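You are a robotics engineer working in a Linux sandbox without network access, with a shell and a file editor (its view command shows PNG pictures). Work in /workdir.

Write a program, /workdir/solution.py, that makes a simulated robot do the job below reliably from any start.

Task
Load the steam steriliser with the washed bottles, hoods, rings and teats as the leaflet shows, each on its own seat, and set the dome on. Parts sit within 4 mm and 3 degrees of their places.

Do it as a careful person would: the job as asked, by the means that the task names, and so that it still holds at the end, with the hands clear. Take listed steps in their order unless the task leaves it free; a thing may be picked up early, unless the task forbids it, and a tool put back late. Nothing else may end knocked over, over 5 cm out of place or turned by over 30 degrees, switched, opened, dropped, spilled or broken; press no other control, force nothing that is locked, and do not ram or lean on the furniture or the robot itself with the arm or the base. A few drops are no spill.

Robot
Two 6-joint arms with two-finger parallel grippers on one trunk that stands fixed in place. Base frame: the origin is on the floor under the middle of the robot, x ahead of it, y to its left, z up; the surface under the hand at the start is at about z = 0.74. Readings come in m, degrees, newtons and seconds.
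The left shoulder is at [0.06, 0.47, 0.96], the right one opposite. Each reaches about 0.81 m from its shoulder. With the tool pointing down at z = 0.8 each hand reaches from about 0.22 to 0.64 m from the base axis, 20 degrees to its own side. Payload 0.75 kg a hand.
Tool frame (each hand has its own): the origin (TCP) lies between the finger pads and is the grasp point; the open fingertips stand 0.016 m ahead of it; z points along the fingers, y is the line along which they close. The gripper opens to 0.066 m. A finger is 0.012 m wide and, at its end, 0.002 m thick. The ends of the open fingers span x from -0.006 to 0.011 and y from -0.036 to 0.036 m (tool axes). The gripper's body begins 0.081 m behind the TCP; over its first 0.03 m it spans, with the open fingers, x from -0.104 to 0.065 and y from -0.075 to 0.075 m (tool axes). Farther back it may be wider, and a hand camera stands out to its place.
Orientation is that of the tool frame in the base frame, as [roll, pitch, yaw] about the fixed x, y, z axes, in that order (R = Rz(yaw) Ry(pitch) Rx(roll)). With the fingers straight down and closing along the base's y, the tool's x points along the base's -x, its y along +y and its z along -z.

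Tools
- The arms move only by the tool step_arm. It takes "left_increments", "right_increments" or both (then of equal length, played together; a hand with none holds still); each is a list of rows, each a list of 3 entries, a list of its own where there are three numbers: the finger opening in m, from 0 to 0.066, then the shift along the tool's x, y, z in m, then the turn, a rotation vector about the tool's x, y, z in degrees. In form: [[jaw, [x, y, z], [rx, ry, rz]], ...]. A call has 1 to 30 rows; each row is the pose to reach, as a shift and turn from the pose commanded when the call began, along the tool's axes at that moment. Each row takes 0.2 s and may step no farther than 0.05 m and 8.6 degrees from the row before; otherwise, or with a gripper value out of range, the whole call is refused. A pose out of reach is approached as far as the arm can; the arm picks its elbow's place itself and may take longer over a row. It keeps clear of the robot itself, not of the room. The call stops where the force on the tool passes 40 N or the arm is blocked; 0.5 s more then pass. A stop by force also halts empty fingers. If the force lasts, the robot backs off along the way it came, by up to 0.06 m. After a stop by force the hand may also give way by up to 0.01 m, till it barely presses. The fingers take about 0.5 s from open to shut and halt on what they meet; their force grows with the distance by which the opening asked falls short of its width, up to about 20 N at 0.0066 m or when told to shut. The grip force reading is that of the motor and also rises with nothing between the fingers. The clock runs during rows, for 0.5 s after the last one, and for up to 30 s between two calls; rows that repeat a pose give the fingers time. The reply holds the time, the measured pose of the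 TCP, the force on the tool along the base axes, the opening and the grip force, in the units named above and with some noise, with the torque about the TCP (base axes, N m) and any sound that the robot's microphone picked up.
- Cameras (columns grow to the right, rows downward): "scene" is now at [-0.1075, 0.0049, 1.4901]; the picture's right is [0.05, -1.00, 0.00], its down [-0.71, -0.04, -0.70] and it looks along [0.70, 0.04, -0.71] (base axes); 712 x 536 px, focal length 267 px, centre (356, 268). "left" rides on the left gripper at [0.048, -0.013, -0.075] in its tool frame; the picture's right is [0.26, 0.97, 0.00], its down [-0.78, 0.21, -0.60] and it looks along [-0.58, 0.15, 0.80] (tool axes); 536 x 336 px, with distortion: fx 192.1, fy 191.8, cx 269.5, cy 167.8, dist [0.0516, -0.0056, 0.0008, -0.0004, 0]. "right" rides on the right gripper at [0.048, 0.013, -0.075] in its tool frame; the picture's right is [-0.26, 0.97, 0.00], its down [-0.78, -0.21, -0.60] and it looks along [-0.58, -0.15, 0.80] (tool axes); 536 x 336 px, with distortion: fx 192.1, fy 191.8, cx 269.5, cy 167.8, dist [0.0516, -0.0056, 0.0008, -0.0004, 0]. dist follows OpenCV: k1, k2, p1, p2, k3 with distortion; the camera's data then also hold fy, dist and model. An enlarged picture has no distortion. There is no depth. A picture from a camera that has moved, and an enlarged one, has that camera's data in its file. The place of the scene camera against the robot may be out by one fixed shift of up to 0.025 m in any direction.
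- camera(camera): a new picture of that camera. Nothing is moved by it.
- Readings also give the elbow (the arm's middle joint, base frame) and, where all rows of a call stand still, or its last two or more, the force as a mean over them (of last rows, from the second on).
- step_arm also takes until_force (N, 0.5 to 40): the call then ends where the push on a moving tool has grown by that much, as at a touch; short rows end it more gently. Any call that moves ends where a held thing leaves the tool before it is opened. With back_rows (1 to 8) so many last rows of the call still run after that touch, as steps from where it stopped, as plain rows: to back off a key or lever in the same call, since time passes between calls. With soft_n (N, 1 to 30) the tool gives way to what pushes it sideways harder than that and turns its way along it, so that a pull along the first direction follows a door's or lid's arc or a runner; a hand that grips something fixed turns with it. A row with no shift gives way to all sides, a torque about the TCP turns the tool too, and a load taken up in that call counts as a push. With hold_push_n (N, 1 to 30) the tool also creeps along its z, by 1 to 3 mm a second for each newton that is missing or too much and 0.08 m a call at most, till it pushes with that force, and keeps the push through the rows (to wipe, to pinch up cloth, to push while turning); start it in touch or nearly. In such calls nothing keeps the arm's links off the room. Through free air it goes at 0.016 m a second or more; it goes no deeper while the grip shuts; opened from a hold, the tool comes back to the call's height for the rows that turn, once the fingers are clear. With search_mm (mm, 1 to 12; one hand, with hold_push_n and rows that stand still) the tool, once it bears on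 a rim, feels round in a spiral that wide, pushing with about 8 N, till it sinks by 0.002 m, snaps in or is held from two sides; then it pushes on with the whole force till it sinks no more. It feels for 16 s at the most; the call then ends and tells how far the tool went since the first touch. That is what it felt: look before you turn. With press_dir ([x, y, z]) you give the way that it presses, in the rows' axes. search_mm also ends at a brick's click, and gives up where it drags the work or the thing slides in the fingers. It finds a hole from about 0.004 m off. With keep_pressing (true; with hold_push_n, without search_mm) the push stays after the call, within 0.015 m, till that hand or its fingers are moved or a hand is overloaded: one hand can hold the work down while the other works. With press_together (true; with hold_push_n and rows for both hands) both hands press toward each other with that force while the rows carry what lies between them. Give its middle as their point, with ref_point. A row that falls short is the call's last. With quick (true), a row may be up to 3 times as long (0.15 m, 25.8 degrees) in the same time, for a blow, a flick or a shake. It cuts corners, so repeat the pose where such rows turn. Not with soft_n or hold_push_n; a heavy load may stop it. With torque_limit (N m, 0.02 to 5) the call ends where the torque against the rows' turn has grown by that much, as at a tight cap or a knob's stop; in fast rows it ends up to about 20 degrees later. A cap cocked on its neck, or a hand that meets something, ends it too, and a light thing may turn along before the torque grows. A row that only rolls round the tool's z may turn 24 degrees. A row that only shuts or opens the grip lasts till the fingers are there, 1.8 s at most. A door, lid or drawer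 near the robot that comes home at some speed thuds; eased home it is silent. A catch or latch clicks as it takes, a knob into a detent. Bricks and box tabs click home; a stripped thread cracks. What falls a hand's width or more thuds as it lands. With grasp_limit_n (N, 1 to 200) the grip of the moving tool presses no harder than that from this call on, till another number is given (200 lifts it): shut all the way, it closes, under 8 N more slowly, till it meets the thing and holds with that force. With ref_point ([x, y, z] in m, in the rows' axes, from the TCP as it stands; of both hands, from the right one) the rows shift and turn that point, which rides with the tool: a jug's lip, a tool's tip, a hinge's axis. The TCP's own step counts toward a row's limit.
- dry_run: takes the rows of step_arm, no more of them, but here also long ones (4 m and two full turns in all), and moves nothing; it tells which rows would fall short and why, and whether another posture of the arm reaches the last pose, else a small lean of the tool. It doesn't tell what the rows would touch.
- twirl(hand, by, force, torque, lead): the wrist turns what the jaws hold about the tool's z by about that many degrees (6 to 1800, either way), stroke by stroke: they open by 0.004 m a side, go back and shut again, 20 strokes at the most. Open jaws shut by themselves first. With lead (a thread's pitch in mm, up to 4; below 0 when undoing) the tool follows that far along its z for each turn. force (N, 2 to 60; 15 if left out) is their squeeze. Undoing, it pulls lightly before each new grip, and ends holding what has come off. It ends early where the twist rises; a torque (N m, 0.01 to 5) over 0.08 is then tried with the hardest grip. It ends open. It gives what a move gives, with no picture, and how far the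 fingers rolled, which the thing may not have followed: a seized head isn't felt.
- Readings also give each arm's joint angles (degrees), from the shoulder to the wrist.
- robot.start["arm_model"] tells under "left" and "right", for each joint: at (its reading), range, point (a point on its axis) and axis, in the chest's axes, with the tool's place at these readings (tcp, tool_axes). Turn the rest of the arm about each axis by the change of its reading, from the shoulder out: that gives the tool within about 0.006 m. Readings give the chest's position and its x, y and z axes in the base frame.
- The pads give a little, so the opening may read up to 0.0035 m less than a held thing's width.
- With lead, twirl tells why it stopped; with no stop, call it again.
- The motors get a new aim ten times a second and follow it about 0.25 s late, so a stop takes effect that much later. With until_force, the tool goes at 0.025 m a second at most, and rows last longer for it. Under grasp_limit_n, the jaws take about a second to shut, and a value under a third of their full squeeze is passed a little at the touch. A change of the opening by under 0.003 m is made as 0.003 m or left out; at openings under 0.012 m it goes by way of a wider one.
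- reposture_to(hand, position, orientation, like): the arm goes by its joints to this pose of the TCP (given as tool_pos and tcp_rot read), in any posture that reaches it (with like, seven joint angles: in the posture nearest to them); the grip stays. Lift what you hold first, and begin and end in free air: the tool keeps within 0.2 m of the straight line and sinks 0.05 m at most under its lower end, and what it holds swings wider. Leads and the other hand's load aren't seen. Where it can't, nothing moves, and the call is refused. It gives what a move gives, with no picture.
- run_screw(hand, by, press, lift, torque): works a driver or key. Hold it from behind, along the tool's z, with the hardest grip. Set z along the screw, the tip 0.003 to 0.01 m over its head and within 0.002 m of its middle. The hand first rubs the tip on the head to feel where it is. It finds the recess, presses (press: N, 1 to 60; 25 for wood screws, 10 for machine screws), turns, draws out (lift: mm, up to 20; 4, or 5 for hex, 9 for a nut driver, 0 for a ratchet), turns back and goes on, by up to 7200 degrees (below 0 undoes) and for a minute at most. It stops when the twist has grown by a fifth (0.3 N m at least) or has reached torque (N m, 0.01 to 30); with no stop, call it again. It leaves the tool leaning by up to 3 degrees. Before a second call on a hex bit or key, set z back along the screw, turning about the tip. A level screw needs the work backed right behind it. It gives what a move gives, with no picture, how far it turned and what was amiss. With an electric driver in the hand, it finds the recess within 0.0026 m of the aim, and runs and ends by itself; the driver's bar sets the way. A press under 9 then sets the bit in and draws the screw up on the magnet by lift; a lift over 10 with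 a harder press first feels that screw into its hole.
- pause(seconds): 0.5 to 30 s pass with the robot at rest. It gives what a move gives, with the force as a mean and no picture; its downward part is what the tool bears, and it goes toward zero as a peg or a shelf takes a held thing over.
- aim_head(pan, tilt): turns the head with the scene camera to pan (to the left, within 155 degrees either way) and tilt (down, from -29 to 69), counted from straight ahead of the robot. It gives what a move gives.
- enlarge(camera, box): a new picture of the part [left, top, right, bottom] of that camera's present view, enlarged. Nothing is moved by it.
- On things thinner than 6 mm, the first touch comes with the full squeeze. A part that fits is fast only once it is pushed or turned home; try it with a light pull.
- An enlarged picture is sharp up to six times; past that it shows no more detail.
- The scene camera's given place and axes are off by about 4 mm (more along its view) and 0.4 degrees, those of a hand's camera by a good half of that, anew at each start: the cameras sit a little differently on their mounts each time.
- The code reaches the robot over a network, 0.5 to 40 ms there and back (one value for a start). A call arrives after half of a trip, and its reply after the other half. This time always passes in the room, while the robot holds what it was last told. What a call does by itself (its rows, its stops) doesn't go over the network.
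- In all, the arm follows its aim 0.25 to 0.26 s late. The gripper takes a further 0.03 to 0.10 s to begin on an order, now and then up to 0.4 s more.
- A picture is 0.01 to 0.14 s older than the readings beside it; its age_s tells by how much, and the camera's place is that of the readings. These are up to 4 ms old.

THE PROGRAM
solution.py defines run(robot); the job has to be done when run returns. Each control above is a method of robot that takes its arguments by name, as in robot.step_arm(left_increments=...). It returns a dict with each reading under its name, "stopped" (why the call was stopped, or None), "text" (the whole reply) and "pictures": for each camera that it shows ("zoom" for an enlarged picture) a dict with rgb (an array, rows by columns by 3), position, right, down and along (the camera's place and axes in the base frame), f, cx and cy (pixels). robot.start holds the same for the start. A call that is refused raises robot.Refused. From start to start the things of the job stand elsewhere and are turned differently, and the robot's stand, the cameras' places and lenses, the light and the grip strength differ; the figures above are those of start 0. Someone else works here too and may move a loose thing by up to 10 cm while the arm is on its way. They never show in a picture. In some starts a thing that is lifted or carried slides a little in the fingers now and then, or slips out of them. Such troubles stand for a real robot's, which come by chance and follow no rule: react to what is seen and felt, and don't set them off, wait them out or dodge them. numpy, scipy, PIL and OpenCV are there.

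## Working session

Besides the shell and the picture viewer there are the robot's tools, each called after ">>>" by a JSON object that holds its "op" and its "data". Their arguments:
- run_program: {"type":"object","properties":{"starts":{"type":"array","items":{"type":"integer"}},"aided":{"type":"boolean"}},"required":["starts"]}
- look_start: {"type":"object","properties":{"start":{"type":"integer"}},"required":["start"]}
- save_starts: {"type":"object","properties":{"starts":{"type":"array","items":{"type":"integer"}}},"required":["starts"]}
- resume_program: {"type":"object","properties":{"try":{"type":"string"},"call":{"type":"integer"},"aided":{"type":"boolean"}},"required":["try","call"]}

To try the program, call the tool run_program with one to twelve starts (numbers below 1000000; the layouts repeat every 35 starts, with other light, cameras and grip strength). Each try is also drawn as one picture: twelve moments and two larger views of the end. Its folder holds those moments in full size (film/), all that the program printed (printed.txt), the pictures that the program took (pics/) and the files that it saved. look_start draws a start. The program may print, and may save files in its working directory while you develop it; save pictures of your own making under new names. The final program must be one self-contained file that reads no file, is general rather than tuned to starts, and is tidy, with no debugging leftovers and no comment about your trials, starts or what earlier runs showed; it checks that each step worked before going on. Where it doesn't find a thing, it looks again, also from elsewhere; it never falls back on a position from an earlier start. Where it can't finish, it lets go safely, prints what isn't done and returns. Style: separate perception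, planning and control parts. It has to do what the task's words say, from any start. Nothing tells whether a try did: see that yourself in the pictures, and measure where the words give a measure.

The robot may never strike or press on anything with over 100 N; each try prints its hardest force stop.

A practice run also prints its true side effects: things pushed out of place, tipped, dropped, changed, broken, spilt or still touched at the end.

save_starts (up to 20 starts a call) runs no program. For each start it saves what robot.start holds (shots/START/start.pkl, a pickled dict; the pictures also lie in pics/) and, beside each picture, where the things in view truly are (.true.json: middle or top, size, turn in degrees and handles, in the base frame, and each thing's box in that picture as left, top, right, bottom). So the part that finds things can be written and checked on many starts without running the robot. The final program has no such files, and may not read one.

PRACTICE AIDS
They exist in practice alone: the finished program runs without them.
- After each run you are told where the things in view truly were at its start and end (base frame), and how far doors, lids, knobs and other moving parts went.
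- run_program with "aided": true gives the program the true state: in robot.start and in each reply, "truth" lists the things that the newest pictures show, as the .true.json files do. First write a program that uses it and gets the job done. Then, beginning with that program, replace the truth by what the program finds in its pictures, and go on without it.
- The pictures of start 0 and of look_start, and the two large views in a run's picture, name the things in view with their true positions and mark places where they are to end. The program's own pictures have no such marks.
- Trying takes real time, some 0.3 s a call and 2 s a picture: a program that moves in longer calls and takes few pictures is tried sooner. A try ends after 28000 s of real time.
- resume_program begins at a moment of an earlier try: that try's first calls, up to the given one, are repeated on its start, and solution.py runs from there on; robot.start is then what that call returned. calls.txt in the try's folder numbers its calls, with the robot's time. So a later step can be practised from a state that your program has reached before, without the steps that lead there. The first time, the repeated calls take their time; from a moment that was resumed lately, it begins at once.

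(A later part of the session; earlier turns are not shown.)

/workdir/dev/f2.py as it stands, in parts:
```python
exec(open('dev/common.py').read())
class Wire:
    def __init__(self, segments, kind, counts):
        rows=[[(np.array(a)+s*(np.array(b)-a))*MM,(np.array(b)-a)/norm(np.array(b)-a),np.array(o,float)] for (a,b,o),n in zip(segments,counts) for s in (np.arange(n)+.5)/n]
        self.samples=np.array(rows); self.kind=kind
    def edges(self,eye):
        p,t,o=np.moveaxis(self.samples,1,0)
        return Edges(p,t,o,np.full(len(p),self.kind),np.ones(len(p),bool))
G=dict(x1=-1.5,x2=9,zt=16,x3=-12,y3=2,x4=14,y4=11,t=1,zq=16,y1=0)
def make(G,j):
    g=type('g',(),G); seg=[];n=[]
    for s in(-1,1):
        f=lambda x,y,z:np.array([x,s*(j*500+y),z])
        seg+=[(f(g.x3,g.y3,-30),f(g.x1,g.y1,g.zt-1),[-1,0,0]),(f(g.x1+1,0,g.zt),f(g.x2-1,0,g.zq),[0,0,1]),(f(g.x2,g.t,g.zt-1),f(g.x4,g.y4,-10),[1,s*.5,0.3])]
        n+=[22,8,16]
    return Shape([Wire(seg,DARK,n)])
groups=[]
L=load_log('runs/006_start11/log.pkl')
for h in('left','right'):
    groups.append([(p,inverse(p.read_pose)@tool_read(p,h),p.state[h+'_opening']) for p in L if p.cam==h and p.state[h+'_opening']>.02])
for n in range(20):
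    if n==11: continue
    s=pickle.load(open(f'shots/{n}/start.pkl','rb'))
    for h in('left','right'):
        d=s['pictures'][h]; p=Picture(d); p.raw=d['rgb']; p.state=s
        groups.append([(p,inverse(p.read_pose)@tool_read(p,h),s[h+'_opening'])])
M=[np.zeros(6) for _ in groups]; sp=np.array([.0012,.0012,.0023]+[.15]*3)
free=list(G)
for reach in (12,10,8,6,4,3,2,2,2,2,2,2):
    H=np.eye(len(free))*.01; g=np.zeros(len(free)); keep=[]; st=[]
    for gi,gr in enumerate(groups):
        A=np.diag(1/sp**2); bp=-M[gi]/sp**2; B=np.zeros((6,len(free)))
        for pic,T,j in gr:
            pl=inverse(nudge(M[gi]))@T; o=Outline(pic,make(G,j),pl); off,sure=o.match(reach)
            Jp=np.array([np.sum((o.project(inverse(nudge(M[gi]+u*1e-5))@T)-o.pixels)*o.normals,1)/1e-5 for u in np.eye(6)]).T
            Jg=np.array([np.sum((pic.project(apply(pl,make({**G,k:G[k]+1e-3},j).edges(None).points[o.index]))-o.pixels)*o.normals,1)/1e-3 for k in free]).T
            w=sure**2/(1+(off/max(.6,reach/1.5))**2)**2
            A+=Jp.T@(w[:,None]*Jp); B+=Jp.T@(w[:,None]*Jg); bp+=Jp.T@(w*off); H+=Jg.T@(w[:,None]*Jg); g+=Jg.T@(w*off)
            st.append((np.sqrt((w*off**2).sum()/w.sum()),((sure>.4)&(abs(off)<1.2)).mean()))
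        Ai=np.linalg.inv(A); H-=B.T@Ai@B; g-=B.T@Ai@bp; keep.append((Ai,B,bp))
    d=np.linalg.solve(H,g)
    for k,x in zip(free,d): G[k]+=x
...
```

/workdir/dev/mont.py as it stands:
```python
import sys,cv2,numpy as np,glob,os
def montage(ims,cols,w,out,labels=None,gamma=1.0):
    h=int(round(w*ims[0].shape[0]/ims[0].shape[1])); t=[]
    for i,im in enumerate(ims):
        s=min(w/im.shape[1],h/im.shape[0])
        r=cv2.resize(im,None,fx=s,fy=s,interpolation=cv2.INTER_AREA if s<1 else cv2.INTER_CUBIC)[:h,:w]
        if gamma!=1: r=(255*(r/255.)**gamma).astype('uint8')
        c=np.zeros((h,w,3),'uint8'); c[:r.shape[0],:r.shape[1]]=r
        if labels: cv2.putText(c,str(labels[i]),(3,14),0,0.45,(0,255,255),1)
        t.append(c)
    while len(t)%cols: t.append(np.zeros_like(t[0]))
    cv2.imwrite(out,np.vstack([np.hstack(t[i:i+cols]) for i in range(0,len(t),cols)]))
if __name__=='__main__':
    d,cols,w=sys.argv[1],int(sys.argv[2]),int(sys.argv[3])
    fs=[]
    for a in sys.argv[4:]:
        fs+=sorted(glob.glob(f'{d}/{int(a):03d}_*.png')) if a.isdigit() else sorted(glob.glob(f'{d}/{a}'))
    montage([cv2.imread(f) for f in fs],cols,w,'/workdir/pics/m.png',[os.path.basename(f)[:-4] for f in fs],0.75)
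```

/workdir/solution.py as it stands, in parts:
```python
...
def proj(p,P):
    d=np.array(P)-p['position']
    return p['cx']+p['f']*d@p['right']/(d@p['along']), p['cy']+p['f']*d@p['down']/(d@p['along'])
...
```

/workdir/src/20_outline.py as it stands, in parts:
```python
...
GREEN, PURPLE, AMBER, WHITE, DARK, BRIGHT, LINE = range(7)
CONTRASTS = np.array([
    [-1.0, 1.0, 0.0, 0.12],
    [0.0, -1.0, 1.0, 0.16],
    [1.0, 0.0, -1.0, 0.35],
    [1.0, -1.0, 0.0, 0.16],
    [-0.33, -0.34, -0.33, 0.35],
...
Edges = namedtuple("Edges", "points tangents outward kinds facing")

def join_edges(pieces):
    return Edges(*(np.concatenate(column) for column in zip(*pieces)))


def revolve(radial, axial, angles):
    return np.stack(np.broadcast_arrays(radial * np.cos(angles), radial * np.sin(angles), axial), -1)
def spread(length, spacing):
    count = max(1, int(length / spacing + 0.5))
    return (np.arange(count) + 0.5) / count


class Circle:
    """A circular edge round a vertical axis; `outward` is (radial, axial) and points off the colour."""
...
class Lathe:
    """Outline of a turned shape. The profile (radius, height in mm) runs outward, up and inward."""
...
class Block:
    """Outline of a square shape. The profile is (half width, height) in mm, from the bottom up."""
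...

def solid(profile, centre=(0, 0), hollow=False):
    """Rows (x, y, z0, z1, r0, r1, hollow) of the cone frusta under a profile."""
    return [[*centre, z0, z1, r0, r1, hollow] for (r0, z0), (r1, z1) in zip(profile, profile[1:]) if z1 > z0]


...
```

```bash
cd /workdir; mkdir -p old; cp -r src old/src1; cp dev/common.py old/common1.py
cat > src/00_head.py <<'EOF'
"""Load the steam steriliser as its leaflet shows: hoods, bottles, upper rack, rings, teats, dome.

Perception fits the edges of known shapes to the pictures; planning chooses grips and routes by
reach and clearance; control makes up for the joints' friction and for the error of their readings.
Poses are 4 x 4 matrices, lengths are in m (shapes in mm) and angles in degrees.
"""
import itertools
import math
from collections import namedtuple

import cv2
import numpy as np
from scipy.spatial.transform import Rotation


EOF
cat > src/10_geometry.py <<'EOF'
# =====================================================================================
# Geometry
# =====================================================================================

MM = 0.001
UP = np.array([0.0, 0.0, 1.0])


def norm(vector):
    return float(np.linalg.norm(vector))


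def wrap(angle, period=360.0):
    return (angle + period / 2) % period - period / 2


def polar(radius, angle, height=0.0):
    return np.array([radius * math.cos(math.radians(angle)), radius * math.sin(math.radians(angle)), height])


def bearing(vector):
    return math.degrees(math.atan2(vector[1], vector[0]))


def rot(vector):
    """Rotation matrix of a rotation vector."""
    return cv2.Rodrigues(np.radians(np.asarray(vector, float)))[0]


def rot_vector(matrix):
    return np.degrees(Rotation.from_matrix(matrix).as_rotvec())


def pose(position=(0, 0, 0), rotation=None):
    matrix = np.eye(4)
    matrix[:3, 3] = position
    if rotation is not None:
        matrix[:3, :3] = rotation
    return matrix


def upright(position, yaw=0.0):
    return pose(position, rot([0, 0, yaw]))


def inverse(matrix):
    return pose(-matrix[:3, :3].T @ matrix[:3, 3], matrix[:3, :3].T)


def apply(matrix, points):
    return np.asarray(points) @ matrix[:3, :3].T + matrix[:3, 3]


def raised(matrix, height):
    return pose(matrix[:3, 3] + height * UP, matrix[:3, :3])


def twisted(matrix, change):
    """The pose after a shift and a turn about its own origin, both in the outer frame's axes."""
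    return pose(matrix[:3, 3] + change[:3], rot(change[3:]) @ matrix[:3, :3])


def difference(a, b):
    """The twist that leads from pose b to pose a."""
    return np.r_[a[:3, 3] - b[:3, 3], rot_vector(a[:3, :3] @ b[:3, :3].T)]


def tilt_of(matrix):
    return math.degrees(math.acos(np.clip(matrix[2, 2], -1, 1)))


def levelled(matrix):
    """The pose turned by the least angle that makes its z axis point up."""
    axis = np.cross(matrix[:3, 2], UP)
    return twisted(matrix, np.r_[0, 0, 0, axis / max(norm(axis), 1e-9) * tilt_of(matrix)])


class Frame:
    """A pose that may ride on another frame."""

    def __init__(self, local, parent=None):
        self.local, self.parent = local, parent

    @property
    def place(self):
        return self.local if self.parent is None else self.parent.place @ self.local

    @property
    def position(self):
        return self.place[:3, 3]

    def attach(self, parent):
        self.local = self.place if parent is None else inverse(parent.place) @ self.place
        self.parent = parent


EOF
python3 - <<'EOF'
s=open('/workdir/src/20_outline.py').read()
a=s.index('def solid(profile')
s=s[:a]+'''class Wire:
    """Straight edges, each given as (start, end, outward) in mm."""

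    def __init__(self, segments, kind, spacing=1.5):
        self.kind = kind
        self.samples = np.array([[(start + share * (end - start)) * MM, (end - start) / norm(end - start), outward]
                                 for start, end, outward in np.array(segments, float)
                                 for share in spread(norm(end - start), spacing)])

    def edges(self, eye):
        points, tangents, outward = np.moveaxis(self.samples, 1, 0)
        return Edges(points, tangents, outward, np.full(len(points), self.kind), np.ones(len(points), bool))


def solid(profile, centre=(0, 0), hollow=False):
    """Rows (x, y, z0, z1, r0, r1, hollow) of the cone frusta under a profile."""
    return [[*centre, z0, z1, r0, r1, hollow] for (r0, z0), (r1, z1) in zip(profile, profile[1:]) if z1 > z0]


def hidden_by(frusta, points, eye):
    """Which of the points cannot be seen from the eye for the frusta."""
    x, y, z0, z1, r0, r1, hollow = frusta.T[:, None, :]
    ray = eye - points
    rise = np.where(np.abs(ray[:, 2:]) < 1e-9, 1e-9, ray[:, 2:])
    skin = 1.5 * MM / np.linalg.norm(ray, axis=1, keepdims=True)
    enter, leave = np.sort([(z0 - points[:, 2:]) / rise, (z1 - points[:, 2:]) / rise], axis=0)
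    enter, leave = np.maximum(enter, skin), np.minimum(leave, 1.0)
    slope = (r1 - r0) / (z1 - z0)
    radius = r0 + slope * (points[:, 2:] - z0) - 0.4 * MM * (1 - hollow)
    dx, dy = points[:, :1] - x, points[:, 1:2] - y
    a = ray[:, :1] ** 2 + ray[:, 1:2] ** 2 - (slope * rise) ** 2
    b = dx * ray[:, :1] + dy * ray[:, 1:2] - radius * slope * rise
    nearest = np.clip(-b / np.where(a > 1e-12, a, 1e-12), enter, leave)
    depth = np.array([(a * t + 2 * b) * t + dx**2 + dy**2 - radius**2 for t in (enter, nearest, leave)])
    return ((enter < leave) & (depth.min(0) < 0) & ((hollow == 0) | (depth.max(0) > 0))).any(1)


class Shape:
    """What a thing looks like. Opaque frusta hide all edges, clear ones those of other things."""

    def __init__(self, features, opaque=(), clear=()):
        self.features = features
        self.opaque, self.body = (np.array(rows, float).reshape(-1, 7) * ([MM] * 6 + [1])
                                  for rows in (opaque, [*opaque, *clear]))
        points = self.edges(np.array([1.0, 0.0, 1.0])).points
        self.middle = np.ptp(points[:, 2]) / 2 * UP + points[:, 2].min() * UP
        self.radius = np.linalg.norm(points - self.middle, axis=1).max()

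    def edges(self, eye):
        return Edges(*(np.concatenate(column) for column in zip(*(each.edges(eye) for each in self.features))))


'''
s=s.replace('''def join_edges(pieces):
    return Edges(*(np.concatenate(column) for column in zip(*pieces)))


''','')
open('/workdir/src/20_outline.py','w').write(s)
EOF
cat > src/25_things.py <<'EOF'
# =====================================================================================
# The things of the job (mm, from each thing's foot)
# =====================================================================================

TABLE = 0.74
TRAY = TABLE + 4 * MM
FLOOR = 55.2                    # the steriliser's floor
FLANGE = FLOOR + 101.3          # the ledge on its post
PADS = [polar(74, angle)[:2] for angle in range(0, 360, 90)]
PEGS = [polar(74, angle)[:2] for angle in range(45, 360, 90)]
DISCS = [polar(63, angle)[:2] for angle in range(0, 360, 90)]
COLLARS = [polar(65, angle)[:2] for angle in range(45, 360, 90)]

# shape: all edges; mark: the round ones, to search by; bulk: cylinders (x, y, z0, z1, r) to keep clear of;
# period: the turn after which it looks the same (0 if round); ground: the height at which it is looked for.
Kind = namedtuple("Kind", "name shape mark bulk period ground count handling")
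# width, height: where the fingers take it; squeeze: N; lift: how far it must rise to be free of its seat;
# stages: (height over the seat, sideways tolerance) at which it is lined up on the way down.
Handling = namedtuple("Handling", "width height squeeze lift stages")


def make_kind(name, shape, bulk, handling, mark=None, period=0, ground=TRAY, count=4):
    return Kind(name, shape, mark or shape, np.array(bulk, float) * MM, period, ground, count, handling)


def steriliser_kind():
    pad = [(0, 0), (21.1, 0), (21.1, 5.2), (18, 8.3), (0, 8.3)]
    peg = [(0, 0), (13.9, 0), (13.9, 7), (5, 21.3), (4, 51.7), (0, 51.7)]
    post = [(0, 0), (9.15, 0), (9.15, 88.7), (20.5, 99.3), (20.5, 101.3), (0, 101.3)]
    turned = [([(r, FLOOR + z) for r, z in profile], centre)
              for profile, centres in ((pad, PADS), (peg, PEGS), (post, [(0, 0)])) for centre in centres]
    rim = [Circle(115.8, FLOOR + 8.4, BRIGHT, spacing=6), Circle(110.7, FLOOR + 8.4, BRIGHT, (-1, 0), spacing=6)]
    features = [*rim, Block([(6.2, FLANGE), (6.2, FLOOR + 124), (3.2, 185)], GREEN, 1.5),
                *(Circle(21.25 + 10.99 * i, FLOOR, LINE, spacing=6) for i in range(8)),
                *(Lathe(profile, GREEN, centre) for profile, centre in turned)]
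    opaque = [*solid([(110.7, FLOOR), (110.7, FLOOR + 8.4)], hollow=True), *solid([(6, FLANGE), (6, 180)]),
              *solid([(114, 0), (114, FLOOR - 1)]), *(row for profile, centre in turned for row in solid(profile, centre))]
    bulk = [(0, 0, 0, FLOOR + 8.5, 116), (0, 0, FLOOR, 185, 9.2), (0, 0, FLANGE - 10, FLANGE, 20.5),
            *((*centre, FLOOR, FLOOR + 52, 5) for centre in PEGS), *((*centre, FLOOR, FLOOR + 15, 12) for centre in PEGS)]
    mark = Shape([Circle(110.7, FLOOR + 8.4, WHITE, (-1, 0)), rim[0], Lathe(turned[-1][0], GREEN)])
    return make_kind("steriliser", Shape(features, opaque), bulk, None, mark, 90, TABLE, 1)


def rack_kind():
    plate = [(0, 0), (90, 0), (90, 4), (0, 4)]
    disc = [(0, 4), (17.9, 4), (17.9, 9.2), (15, 12), (0, 12)]
    collar = [(13, 4), (15.9, 4), (15.9, 9.7), (12.06, 9.7), (12.06, 4), (13, 4)]
    features = [Lathe(plate, GREEN, spacing=5), Block([(11.9, 4), (11.9, 45)], DARK), Block([(6.7, 45), (6.7, 45.01)], DARK),
                *(Lathe(disc, WHITE, centre) for centre in DISCS), *(Lathe(collar, WHITE, centre) for centre in COLLARS)]
    opaque = [*solid(plate), *solid([(12, 4), (12, 44)]), *(row for centre in DISCS for row in solid(disc, centre))]
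    bulk = [(0, 0, 0, 4, 90), (0, 0, 4, 45, 14), *((*centre, 4, 12, 18) for centre in DISCS),
            *((*centre, 4, 9.7, 16) for centre in COLLARS)]
    return make_kind("rack", Shape(features, opaque), bulk, Handling(23.8, 32, 200, 29, [(34, 1.2), (12, 1.0), (2, 1.5)]),
                     Shape(features[:1]), 90, TABLE, 1)


def dome_kind():
    band = [(104, 0), (106, 0), (106, 13.8), (103, 13.8), (103, 0), (104, 0)]
    knob = [(0, 160), (13.8, 160), (16.9, 184), (15, 187), (0, 187)]
    shape = Shape([Lathe(band, GREEN, spacing=6), Lathe(knob, GREEN, spacing=2)], solid(knob))
    stages = [(160, 3.0), (110, 2.0), (96, 1.2), (52, 1.5), (12, 1.5), (2, 2.0)]
    return make_kind("dome", shape, [(0, 0, 0, 160, 106), (0, 0, 160, 187, 16.9)], Handling(32, 173, 200, 152, stages),
                     None, 0, TABLE, 1)


def hood_kind():
    features = [Circle(24.7, 0, PURPLE, (1, -1), face=(1, 0)), Circle(24.7, 8.8, PURPLE, (-1, 1), face=(1, 0)),
                Circle(24.7, 8.8, PURPLE, (1, 1), face=(-1, 0.01)), Circle(22.1, 8.8, PURPLE, (-1, 0), face=(-1, 0.01))]
    shape = Shape(features, clear=solid([(24.7, 0), (23.5, 30), (14, 47)]))
    return make_kind("hood", shape, [(0, 0, 0, 36, 25), (0, 0, 36, 47, 20)], Handling(49, 22, 10, 9, [(11, 1.5), (1.5, 1.5)]))


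def bottle_kind():
    features = [Circle(radius, height, PURPLE, (0, way), face=(1, 0))
                for radius, height, way in ((25.7, 21.9, -1), (26.55, 32.5, 1), (26.55, 82.9, -1), (26.55, 87.7, 1))]
    shape = Shape(features, clear=solid([(17.5, 0), (17.5, 14), (26.5, 27), (26.5, 92)]))
    return make_kind("bottle", shape, [(0, 0, 0, 20, 19), (0, 0, 20, 92, 26.5)],
                     Handling(53, 76, 12, 54, [(58, 3.0), (16, 1.5), (2, 1.5)]))


def ring_kind():
    profile = [(0, 0), (23.25, 0), (23.25, 11), (21.3, 11), (21.3, 19.5), (20.45, 20.4), (0, 20.4)]
    shape = Shape([Lathe(profile, PURPLE), Circle(13.67, 20.4, BRIGHT, (-1, 0))], solid(profile))
    return make_kind("ring", shape, [(0, 0, 0, 20.4, 23.25)], Handling(46.5, 10, 12, 9, [(11, 1.5), (1.5, 1.5)]))


def teat_kind():
    profile = [(0, 3.65), (18.25, 3.65), (18.25, 6.3), (12.2, 6.3), (12.2, 18.4), (11.5, 20), (4.9, 27.5), (4.95, 34.3),
               (5.73, 37.7), (3.7, 41.3), (0, 42)]
    bulk = [(0, 0, 0, 6.3, 18.25), (0, 0, 6.3, 23, 12.2), (0, 0, 23, 42, 6)]
    return make_kind("teat", Shape([Lathe(profile, AMBER, spacing=2)], solid(profile)), bulk,
                     Handling(24.4, 16, 8, 5, [(6, 0.7), (1, 1.0)]))


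STERILISER, RACK, DOME = steriliser_kind(), rack_kind(), dome_kind()
HOOD, BOTTLE, RING, TEAT = hood_kind(), bottle_kind(), ring_kind(), teat_kind()

# The leaflet's steps: what is placed, what carries its seats, where these lie, and the height of its foot.
LEAFLET = [
    (HOOD, STERILISER, PADS, FLOOR),
    (BOTTLE, STERILISER, PEGS, FLOOR),
    (RACK, STERILISER, [(0, 0)], FLANGE),
    (RING, RACK, DISCS, 4.0),
    (TEAT, RACK, COLLARS, 6.05),
    (DOME, STERILISER, [(0, 0)], FLOOR),
]


class Thing(Frame):
    """A thing in the room; it rides on a hand while held and on its carrier once seated."""

    def __init__(self, kind, local, parent=None, shape=None):
        super().__init__(local, parent)
        self.kind, self.shape = kind, shape or kind.shape
        self.seat = None


EOF
cat > src/30_fitting.py <<'EOF'
# =====================================================================================
# Perception: fitting shapes to pictures
# =====================================================================================

EDGE_NOISE = 1.0    # pixels; generous, since neighbouring edge points err alike
Fit = namedtuple("Fit", "local change covariance found expected")


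def camera_pose(data):
    axes = np.array([data["right"], data["down"], data["along"]]).T
    return pose(data["position"], Rotation.from_matrix(axes).as_matrix())


class Picture:
    """A picture with its lens and the frame of the camera that took it."""

    def __init__(self, data, camera):
        self.camera = camera
        self.rgb = cv2.GaussianBlur(np.asarray(data["rgb"], np.float32), (0, 0), 0.7)
        self.size = np.array(self.rgb.shape[1::-1])
        self.focal = np.array([data["f"], data.get("fy", data["f"])], float)
        self.centre = np.array([data["cx"], data["cy"]], float) - 0.5
        self.distortion = np.array(data.get("dist", np.zeros(5)), float)
        self.covered = np.zeros(self.rgb.shape[:2], np.uint8)

    def project(self, points):
        """Pixels of points given in the camera's frame."""
        flat = points[..., :2] / np.maximum(points[..., 2:], 1e-3)
        if self.distortion.any():
            x, y = np.moveaxis(flat, -1, 0)
            k1, k2, p1, p2, k3 = self.distortion
            r2 = np.minimum(x * x + y * y, 4.0)
            gain = 1 + r2 * (k1 + r2 * (k2 + r2 * k3))
            flat = np.stack([x * gain + 2 * p1 * x * y + p2 * (r2 + 2 * x * x),
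                             y * gain + p1 * (r2 + 2 * y * y) + 2 * p2 * x * y], -1)
        return flat * self.focal + self.centre

    def sample(self, pixels):
        """Colours at a two-dimensional array of pixel places."""
        return cv2.remap(self.rgb, pixels.astype(np.float32), None, cv2.INTER_LINEAR, borderMode=cv2.BORDER_REPLICATE)

    def shows(self, pixels, border=3):
        inside = np.all((pixels >= border) & (pixels <= self.size - 1 - border), -1)
        column, row = np.moveaxis(np.clip(pixels, 0, self.size - 1).astype(int), -1, 0)
        return inside & (self.covered[row, column] == 0)

    def cover(self, points):
        """Leave out the part of the picture behind a convex body."""
        points = apply(inverse(self.camera.place), points)
        points = points[points[:, 2] > 5 * MM]
        if len(points) > 2:
            hull = cv2.convexHull(np.clip(self.project(points), -9000, 9000).astype(np.int32))
            cv2.fillConvexPoly(self.covered, hull, 1)
            cv2.polylines(self.covered, [hull], True, 1, 5)


def in_line(one, other, eye):
    """Whether two things may overlap as seen from the eye."""
    rays = [apply(thing.place, thing.shape.middle) - eye for thing in (one, other)]
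    lengths = [norm(ray) for ray in rays]
    widths = [math.asin(1.2 * thing.shape.radius / length) if length > 1.2 * thing.shape.radius else math.pi
              for thing, length in zip((one, other), lengths)]
    return math.acos(np.clip(rays[0] @ rays[1] / lengths[0] / lengths[1], -1, 1)) < sum(widths)


class Outline:
    """The edge points of a thing that a picture should show, with the other things in the way."""

    def __init__(self, picture, thing, others=(), most=None):
        self.picture, self.thing = picture, thing
        place, eye = self.place(), picture.camera.position
        own_eye = inverse(place)[:3, 3]
        edges = thing.shape.edges(own_eye)
        index = np.flatnonzero(edges.facing)
        seen = apply(place, edges.points[index])
        index = index[(seen[:, 2] > 10 * MM) & picture.shows(picture.project(seen))]
        index = index[~hidden_by(thing.shape.opaque, edges.points[index], own_eye)]
        for other in others:
            if len(index) and other is not thing and in_line(thing, other, eye):
                into = inverse(other.place)
                index = index[~hidden_by(other.shape.body, apply(into @ thing.place, edges.points[index]), apply(into, eye))]
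        if most and len(index) > most:
            index = index[np.linspace(0, len(index) - 1, most).astype(int)]
        self.points, self.kinds = edges.points[index], edges.kinds[index]
        self.pixels = self.project()
        along, out = (picture.project(apply(place, self.points + 0.1 * MM * way[index])) - self.pixels
                      for way in (edges.tangents, edges.outward))
        normals = along[:, ::-1] * [1, -1] / np.maximum(np.linalg.norm(along, axis=1, keepdims=True), 1e-9)
        self.normals = normals * np.where(np.sum(normals * out, 1, keepdims=True) < 0, -1, 1)

    def __len__(self):
        return len(self.points)

    def place(self):
        return inverse(self.picture.camera.place) @ self.thing.place

    def project(self):
        return self.picture.project(apply(self.place(), self.points))

    def evidence(self, pixels, gap=2.0):
        """How well (-1 to 1) the colours either side of each edge point agree, for rows of shifted outlines."""
        weights = CONTRASTS[self.kinds]
        inner, outer = (self.picture.sample(pixels + side * gap * self.normals) + 8 for side in (-1, 1))
        step = np.einsum("mnc,nc->mn", np.log(inner / outer), (weights[:, :3] / weights[:, 3:]).astype(np.float32))
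        return np.clip(step, -1, 1) * (self.kinds != LINE) * self.picture.shows(pixels)

    def match(self, reach):
        """Look across each edge for the like edge in the picture: its offset in pixels and how sure it is."""
        step = 0.5 if reach <= 6 else 1.0
        gap, half = int(2 / step), int(1 / step)
        offsets = np.arange(-int(reach / step) - gap - 1, int(reach / step) + gap + 2) * step
        sideways = self.normals[:, None, ::-1] * [1, -1]
        track = self.pixels[:, None] + offsets[:, None] * self.normals[:, None]
        colours = sum(self.picture.sample(track + side * sideways) for side in (-1, 0, 1)) / 3
        weights = CONTRASTS[self.kinds]
        level = np.sum(np.log(colours + 8) * weights[:, None, :3], -1) / weights[:, 3:]
        before, here, after = level[:, :-2 * gap], level[:, gap:-gap], level[:, 2 * gap:]
        slope = np.linalg.norm(colours[:, 2 * half:] - colours[:, :-2 * half], axis=2)[:, gap - half:half - gap]
        line = (self.kinds == LINE)[:, None]
        strength = np.where(line, before + after - 2 * here, slope)
        sure = np.clip(np.where(line, np.minimum(before, after) - here, before - after), 0, 1)
        offsets = offsets[gap + 1:-gap - 1]
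        left, mid, right = strength[:, :-2], strength[:, 1:-1], strength[:, 2:]
        sure = sure[:, 1:-1] * ((mid >= left) & (mid > right))
        merit = sure * np.sqrt(np.maximum(mid, 0)) * np.exp(-0.7 * (offsets / reach) ** 2)
        pick = np.arange(len(merit)), merit.argmax(1)
        bend = np.maximum(2 * mid[pick] - left[pick] - right[pick], 1e-6)
        return offsets[pick[1]] + step * np.clip((right[pick] - left[pick]) / (2 * bend), -0.5, 0.5), sure[pick]


def doubt(shift=0.0, height=0.0, tilt=0.0, yaw=0.0):
    """Columns of the twists by which a pose may be off, at one standard deviation (mm, degrees)."""
    spreads = np.array([shift * MM, shift * MM, height * MM, tilt, tilt, yaw])
    return np.diag(spreads)[:, spreads > 0]


def rough_change(outlines, slopes):
    """Search a grid along the unknowns that move the outlines most; also tells the grid's step in pixels."""
    stacked = np.concatenate(slopes)
    _, sizes, ways = np.linalg.svd(stacked.reshape(-1, stacked.shape[2]) / math.sqrt(len(stacked)), full_matrices=False)
    count = min(3, int(np.sum(sizes > 1.5)))
    if count == 0:
        return np.zeros(stacked.shape[2]), 0.0
    step = max(2.0, (np.prod(5 * sizes[:count]) / 4000) ** (1 / count))
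    axes = [np.arange(-int(2.5 * size / step + 0.5), int(2.5 * size / step + 0.5) + 1) * step / size for size in sizes[:count]]
    changes = np.stack(np.meshgrid(*axes), -1).reshape(-1, count) @ ways[:count]
    score = sum(outline.evidence(outline.pixels + np.einsum("nak,mk->mna", slope, changes), max(2.0, 0.7 * step)).sum(1)
                for outline, slope in zip(outlines, slopes))
    return changes[np.argmax(score / len(stacked) - 0.01 * np.sum(changes**2, 1))], step


def locate(frame, unknowns, picture, shown, others):
    """Fit a frame (a thing, or what carries the camera) so that the things `shown` match the picture.

    `unknowns` are the twists by which the frame may be off. The frame itself is left as it was. The fit tells,
    for each thing shown, how many edge points were expected and how many were found where it puts them.
    """
    home, size = frame.local, unknowns.shape[1]

    def linearise(change, most=None):
        frame.local = twisted(home, unknowns @ change)
        outlines = {thing: Outline(picture, thing, others, most) for thing in shown}
        outlines = [outline for outline in outlines.values() if len(outline)]
        moves = []
        for unit in np.eye(size):
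            frame.local = twisted(home, unknowns @ (change + 1e-3 * unit))
            moves.append([(outline.project() - outline.pixels) / 1e-3 for outline in outlines])
        frame.local = home
        return outlines, [np.stack(move, -1) for move in zip(*moves)]

    nothing = Fit(home, np.zeros(size), np.eye(size), dict.fromkeys(shown, 0), dict.fromkeys(shown, 0))
    outlines, slopes = linearise(nothing.change, max(20, 200 // max(len(shown), 1)))
    if not outlines:
        return nothing
    change, step = rough_change(outlines, slopes)
    for reach in [reach for reach in (18, 12, 8) if reach < 3 * step] + [5, 3, 2]:
        outlines, slopes = linearise(change)
        if not outlines:
            return nothing
        offsets, sure = np.concatenate([outline.match(reach) for outline in outlines], axis=1)
        across = np.concatenate([np.einsum("nak,na->nk", slope, o.normals) for o, slope in zip(outlines, slopes)])
        scale, update = max(0.5, reach / 4), np.zeros(size)
        for width in (2 * scale, 1.5 * scale, scale, scale):
            weight = sure**2 / (1 + ((offsets - across @ update) / width) ** 2) ** 2 / max(EDGE_NOISE, scale) ** 2
            information = across.T @ (weight[:, None] * across) + np.eye(size)
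            update = np.linalg.solve(information, across.T @ (weight * offsets) - change)
        change = change + update
    hits = np.split((sure > 0.4) & (np.abs(offsets - across @ update) < 1.2), np.cumsum([len(o) for o in outlines]))
    return Fit(twisted(home, unknowns @ change), change, np.linalg.inv(information),
               {**nothing.found, **{o.thing: int(hit.sum()) for o, hit in zip(outlines, hits)}},
               {**nothing.expected, **{o.thing: len(o) for o in outlines}})


def support(fit):
    """The share of the expected edge points that a fit found."""
    return sum(fit.found.values()) / max(sum(fit.expected.values()), 12)


def scan(picture, kind, region, height, rotation=None, step=3 * MM, tile=20):
    """Places in a region (x0, y0, x1, y1) where the picture looks like a thing of this kind, best first."""
    xs, ys = (np.arange(region[axis], region[axis + 2], step) for axis in (0, 1))
    score = np.zeros((len(xs), len(ys)), np.float32)
    into = inverse(picture.camera.place)
    for i, j in itertools.product(range(0, len(xs), tile), range(0, len(ys), tile)):
        spots = np.stack(np.meshgrid(xs[i:i + tile], ys[j:j + tile], [height], indexing="ij"), -1).reshape(-1, 3)
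        probe = Thing(kind, pose(spots.mean(0), rotation), shape=kind.mark)
        outline = Outline(picture, probe, most=48)
        if len(outline) >= 12:
            points = apply(outline.place(), outline.points) + ((spots - probe.position) @ into[:3, :3].T)[:, None]
            block = score[i:i + tile, j:j + tile]
            block[:] = (outline.evidence(picture.project(points), 2.5).sum(1) / max(len(outline), 30)).reshape(block.shape)
    peaks = np.argwhere((score >= cv2.dilate(score, np.ones((7, 7)))) & (score > 0.2))
    return sorted(((float(score[i, j]), pose([xs[i], ys[j], height], rotation)) for i, j in peaks), key=lambda peak: -peak[0])


EOF
cat > dev/build.py <<'EOF'
import glob,sys
parts=[open(f).read() for f in sorted(glob.glob('/workdir/src/*.py'))]
text=''.join(p.rstrip('\n')+'\n\n\n' for p in parts).rstrip('\n')+'\n'
for f in sys.argv[1:]: text+='\n\n'+open(f).read()
open('/workdir/solution.py','w').write(text)
print(len(text.splitlines()),'lines')
EOF
python3 -c "
import glob
for f in sorted(glob.glob('/workdir/src/*.py')): exec(open(f).read())
print(STERILISER.shape.radius,HOOD.shape.radius,HOOD.shape.middle,BOTTLE.shape.radius,BOTTLE.shape.middle)
import pickle; s=pickle.load(open('/workdir/shots/3/start.pkl','rb')); print(s['arm_model']['left'])
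"; python3 -c "import scipy,cv2,numpy;print(scipy.__version__,cv2.__version__,numpy.__version__)"
```

```text
0.12884832168095944 0.025088842141477954 [0.     0.     0.0044] 0.04227661883358224 [0.     0.     0.0548]
{'at': [25.07, -11.05, 0.0, 104.81, 0.05, 87.02, 24.94], 'range': [[-175.0, 175.0], [-104.0, 70.0], [0.0, 0.0], [2.0, 178.0], [-175.0, 175.0], [-105.0, 126.0], [-175.0, 175.0]], 'point': [[0.06, 0.47, -0.048], [0.06, 0.47, 0.0], [0.06, 0.47, 0.0], [0.0608, 0.4696, 0.3059], [0.2416, 0.385, 0.2927], [0.332, 0.3428, 0.2862], [0.3307, 0.3433, 0.1815]], 'axis': [[0.0, 0.0, -1.0], [0.4237, 0.9058, 0.0], [0.0, 0.0, 0.0], [0.4237, 0.9058, 0.0], [-0.9039, 0.4228, 0.0655], [0.4236, 0.9058, -0.0009], [0.0127, -0.0049, 0.9999]], 'slides': [False, False, False, False, False, False, False], 'tcp': [0.3295, 0.3438, 0.0865], 'tool_axes': [[-0.9999, 0.0013, 0.012], [0.0013, 1.0, 0.0049], [-0.012, 0.0049, -0.9999]]}
1.16.1 4.12.0 2.3.5
```

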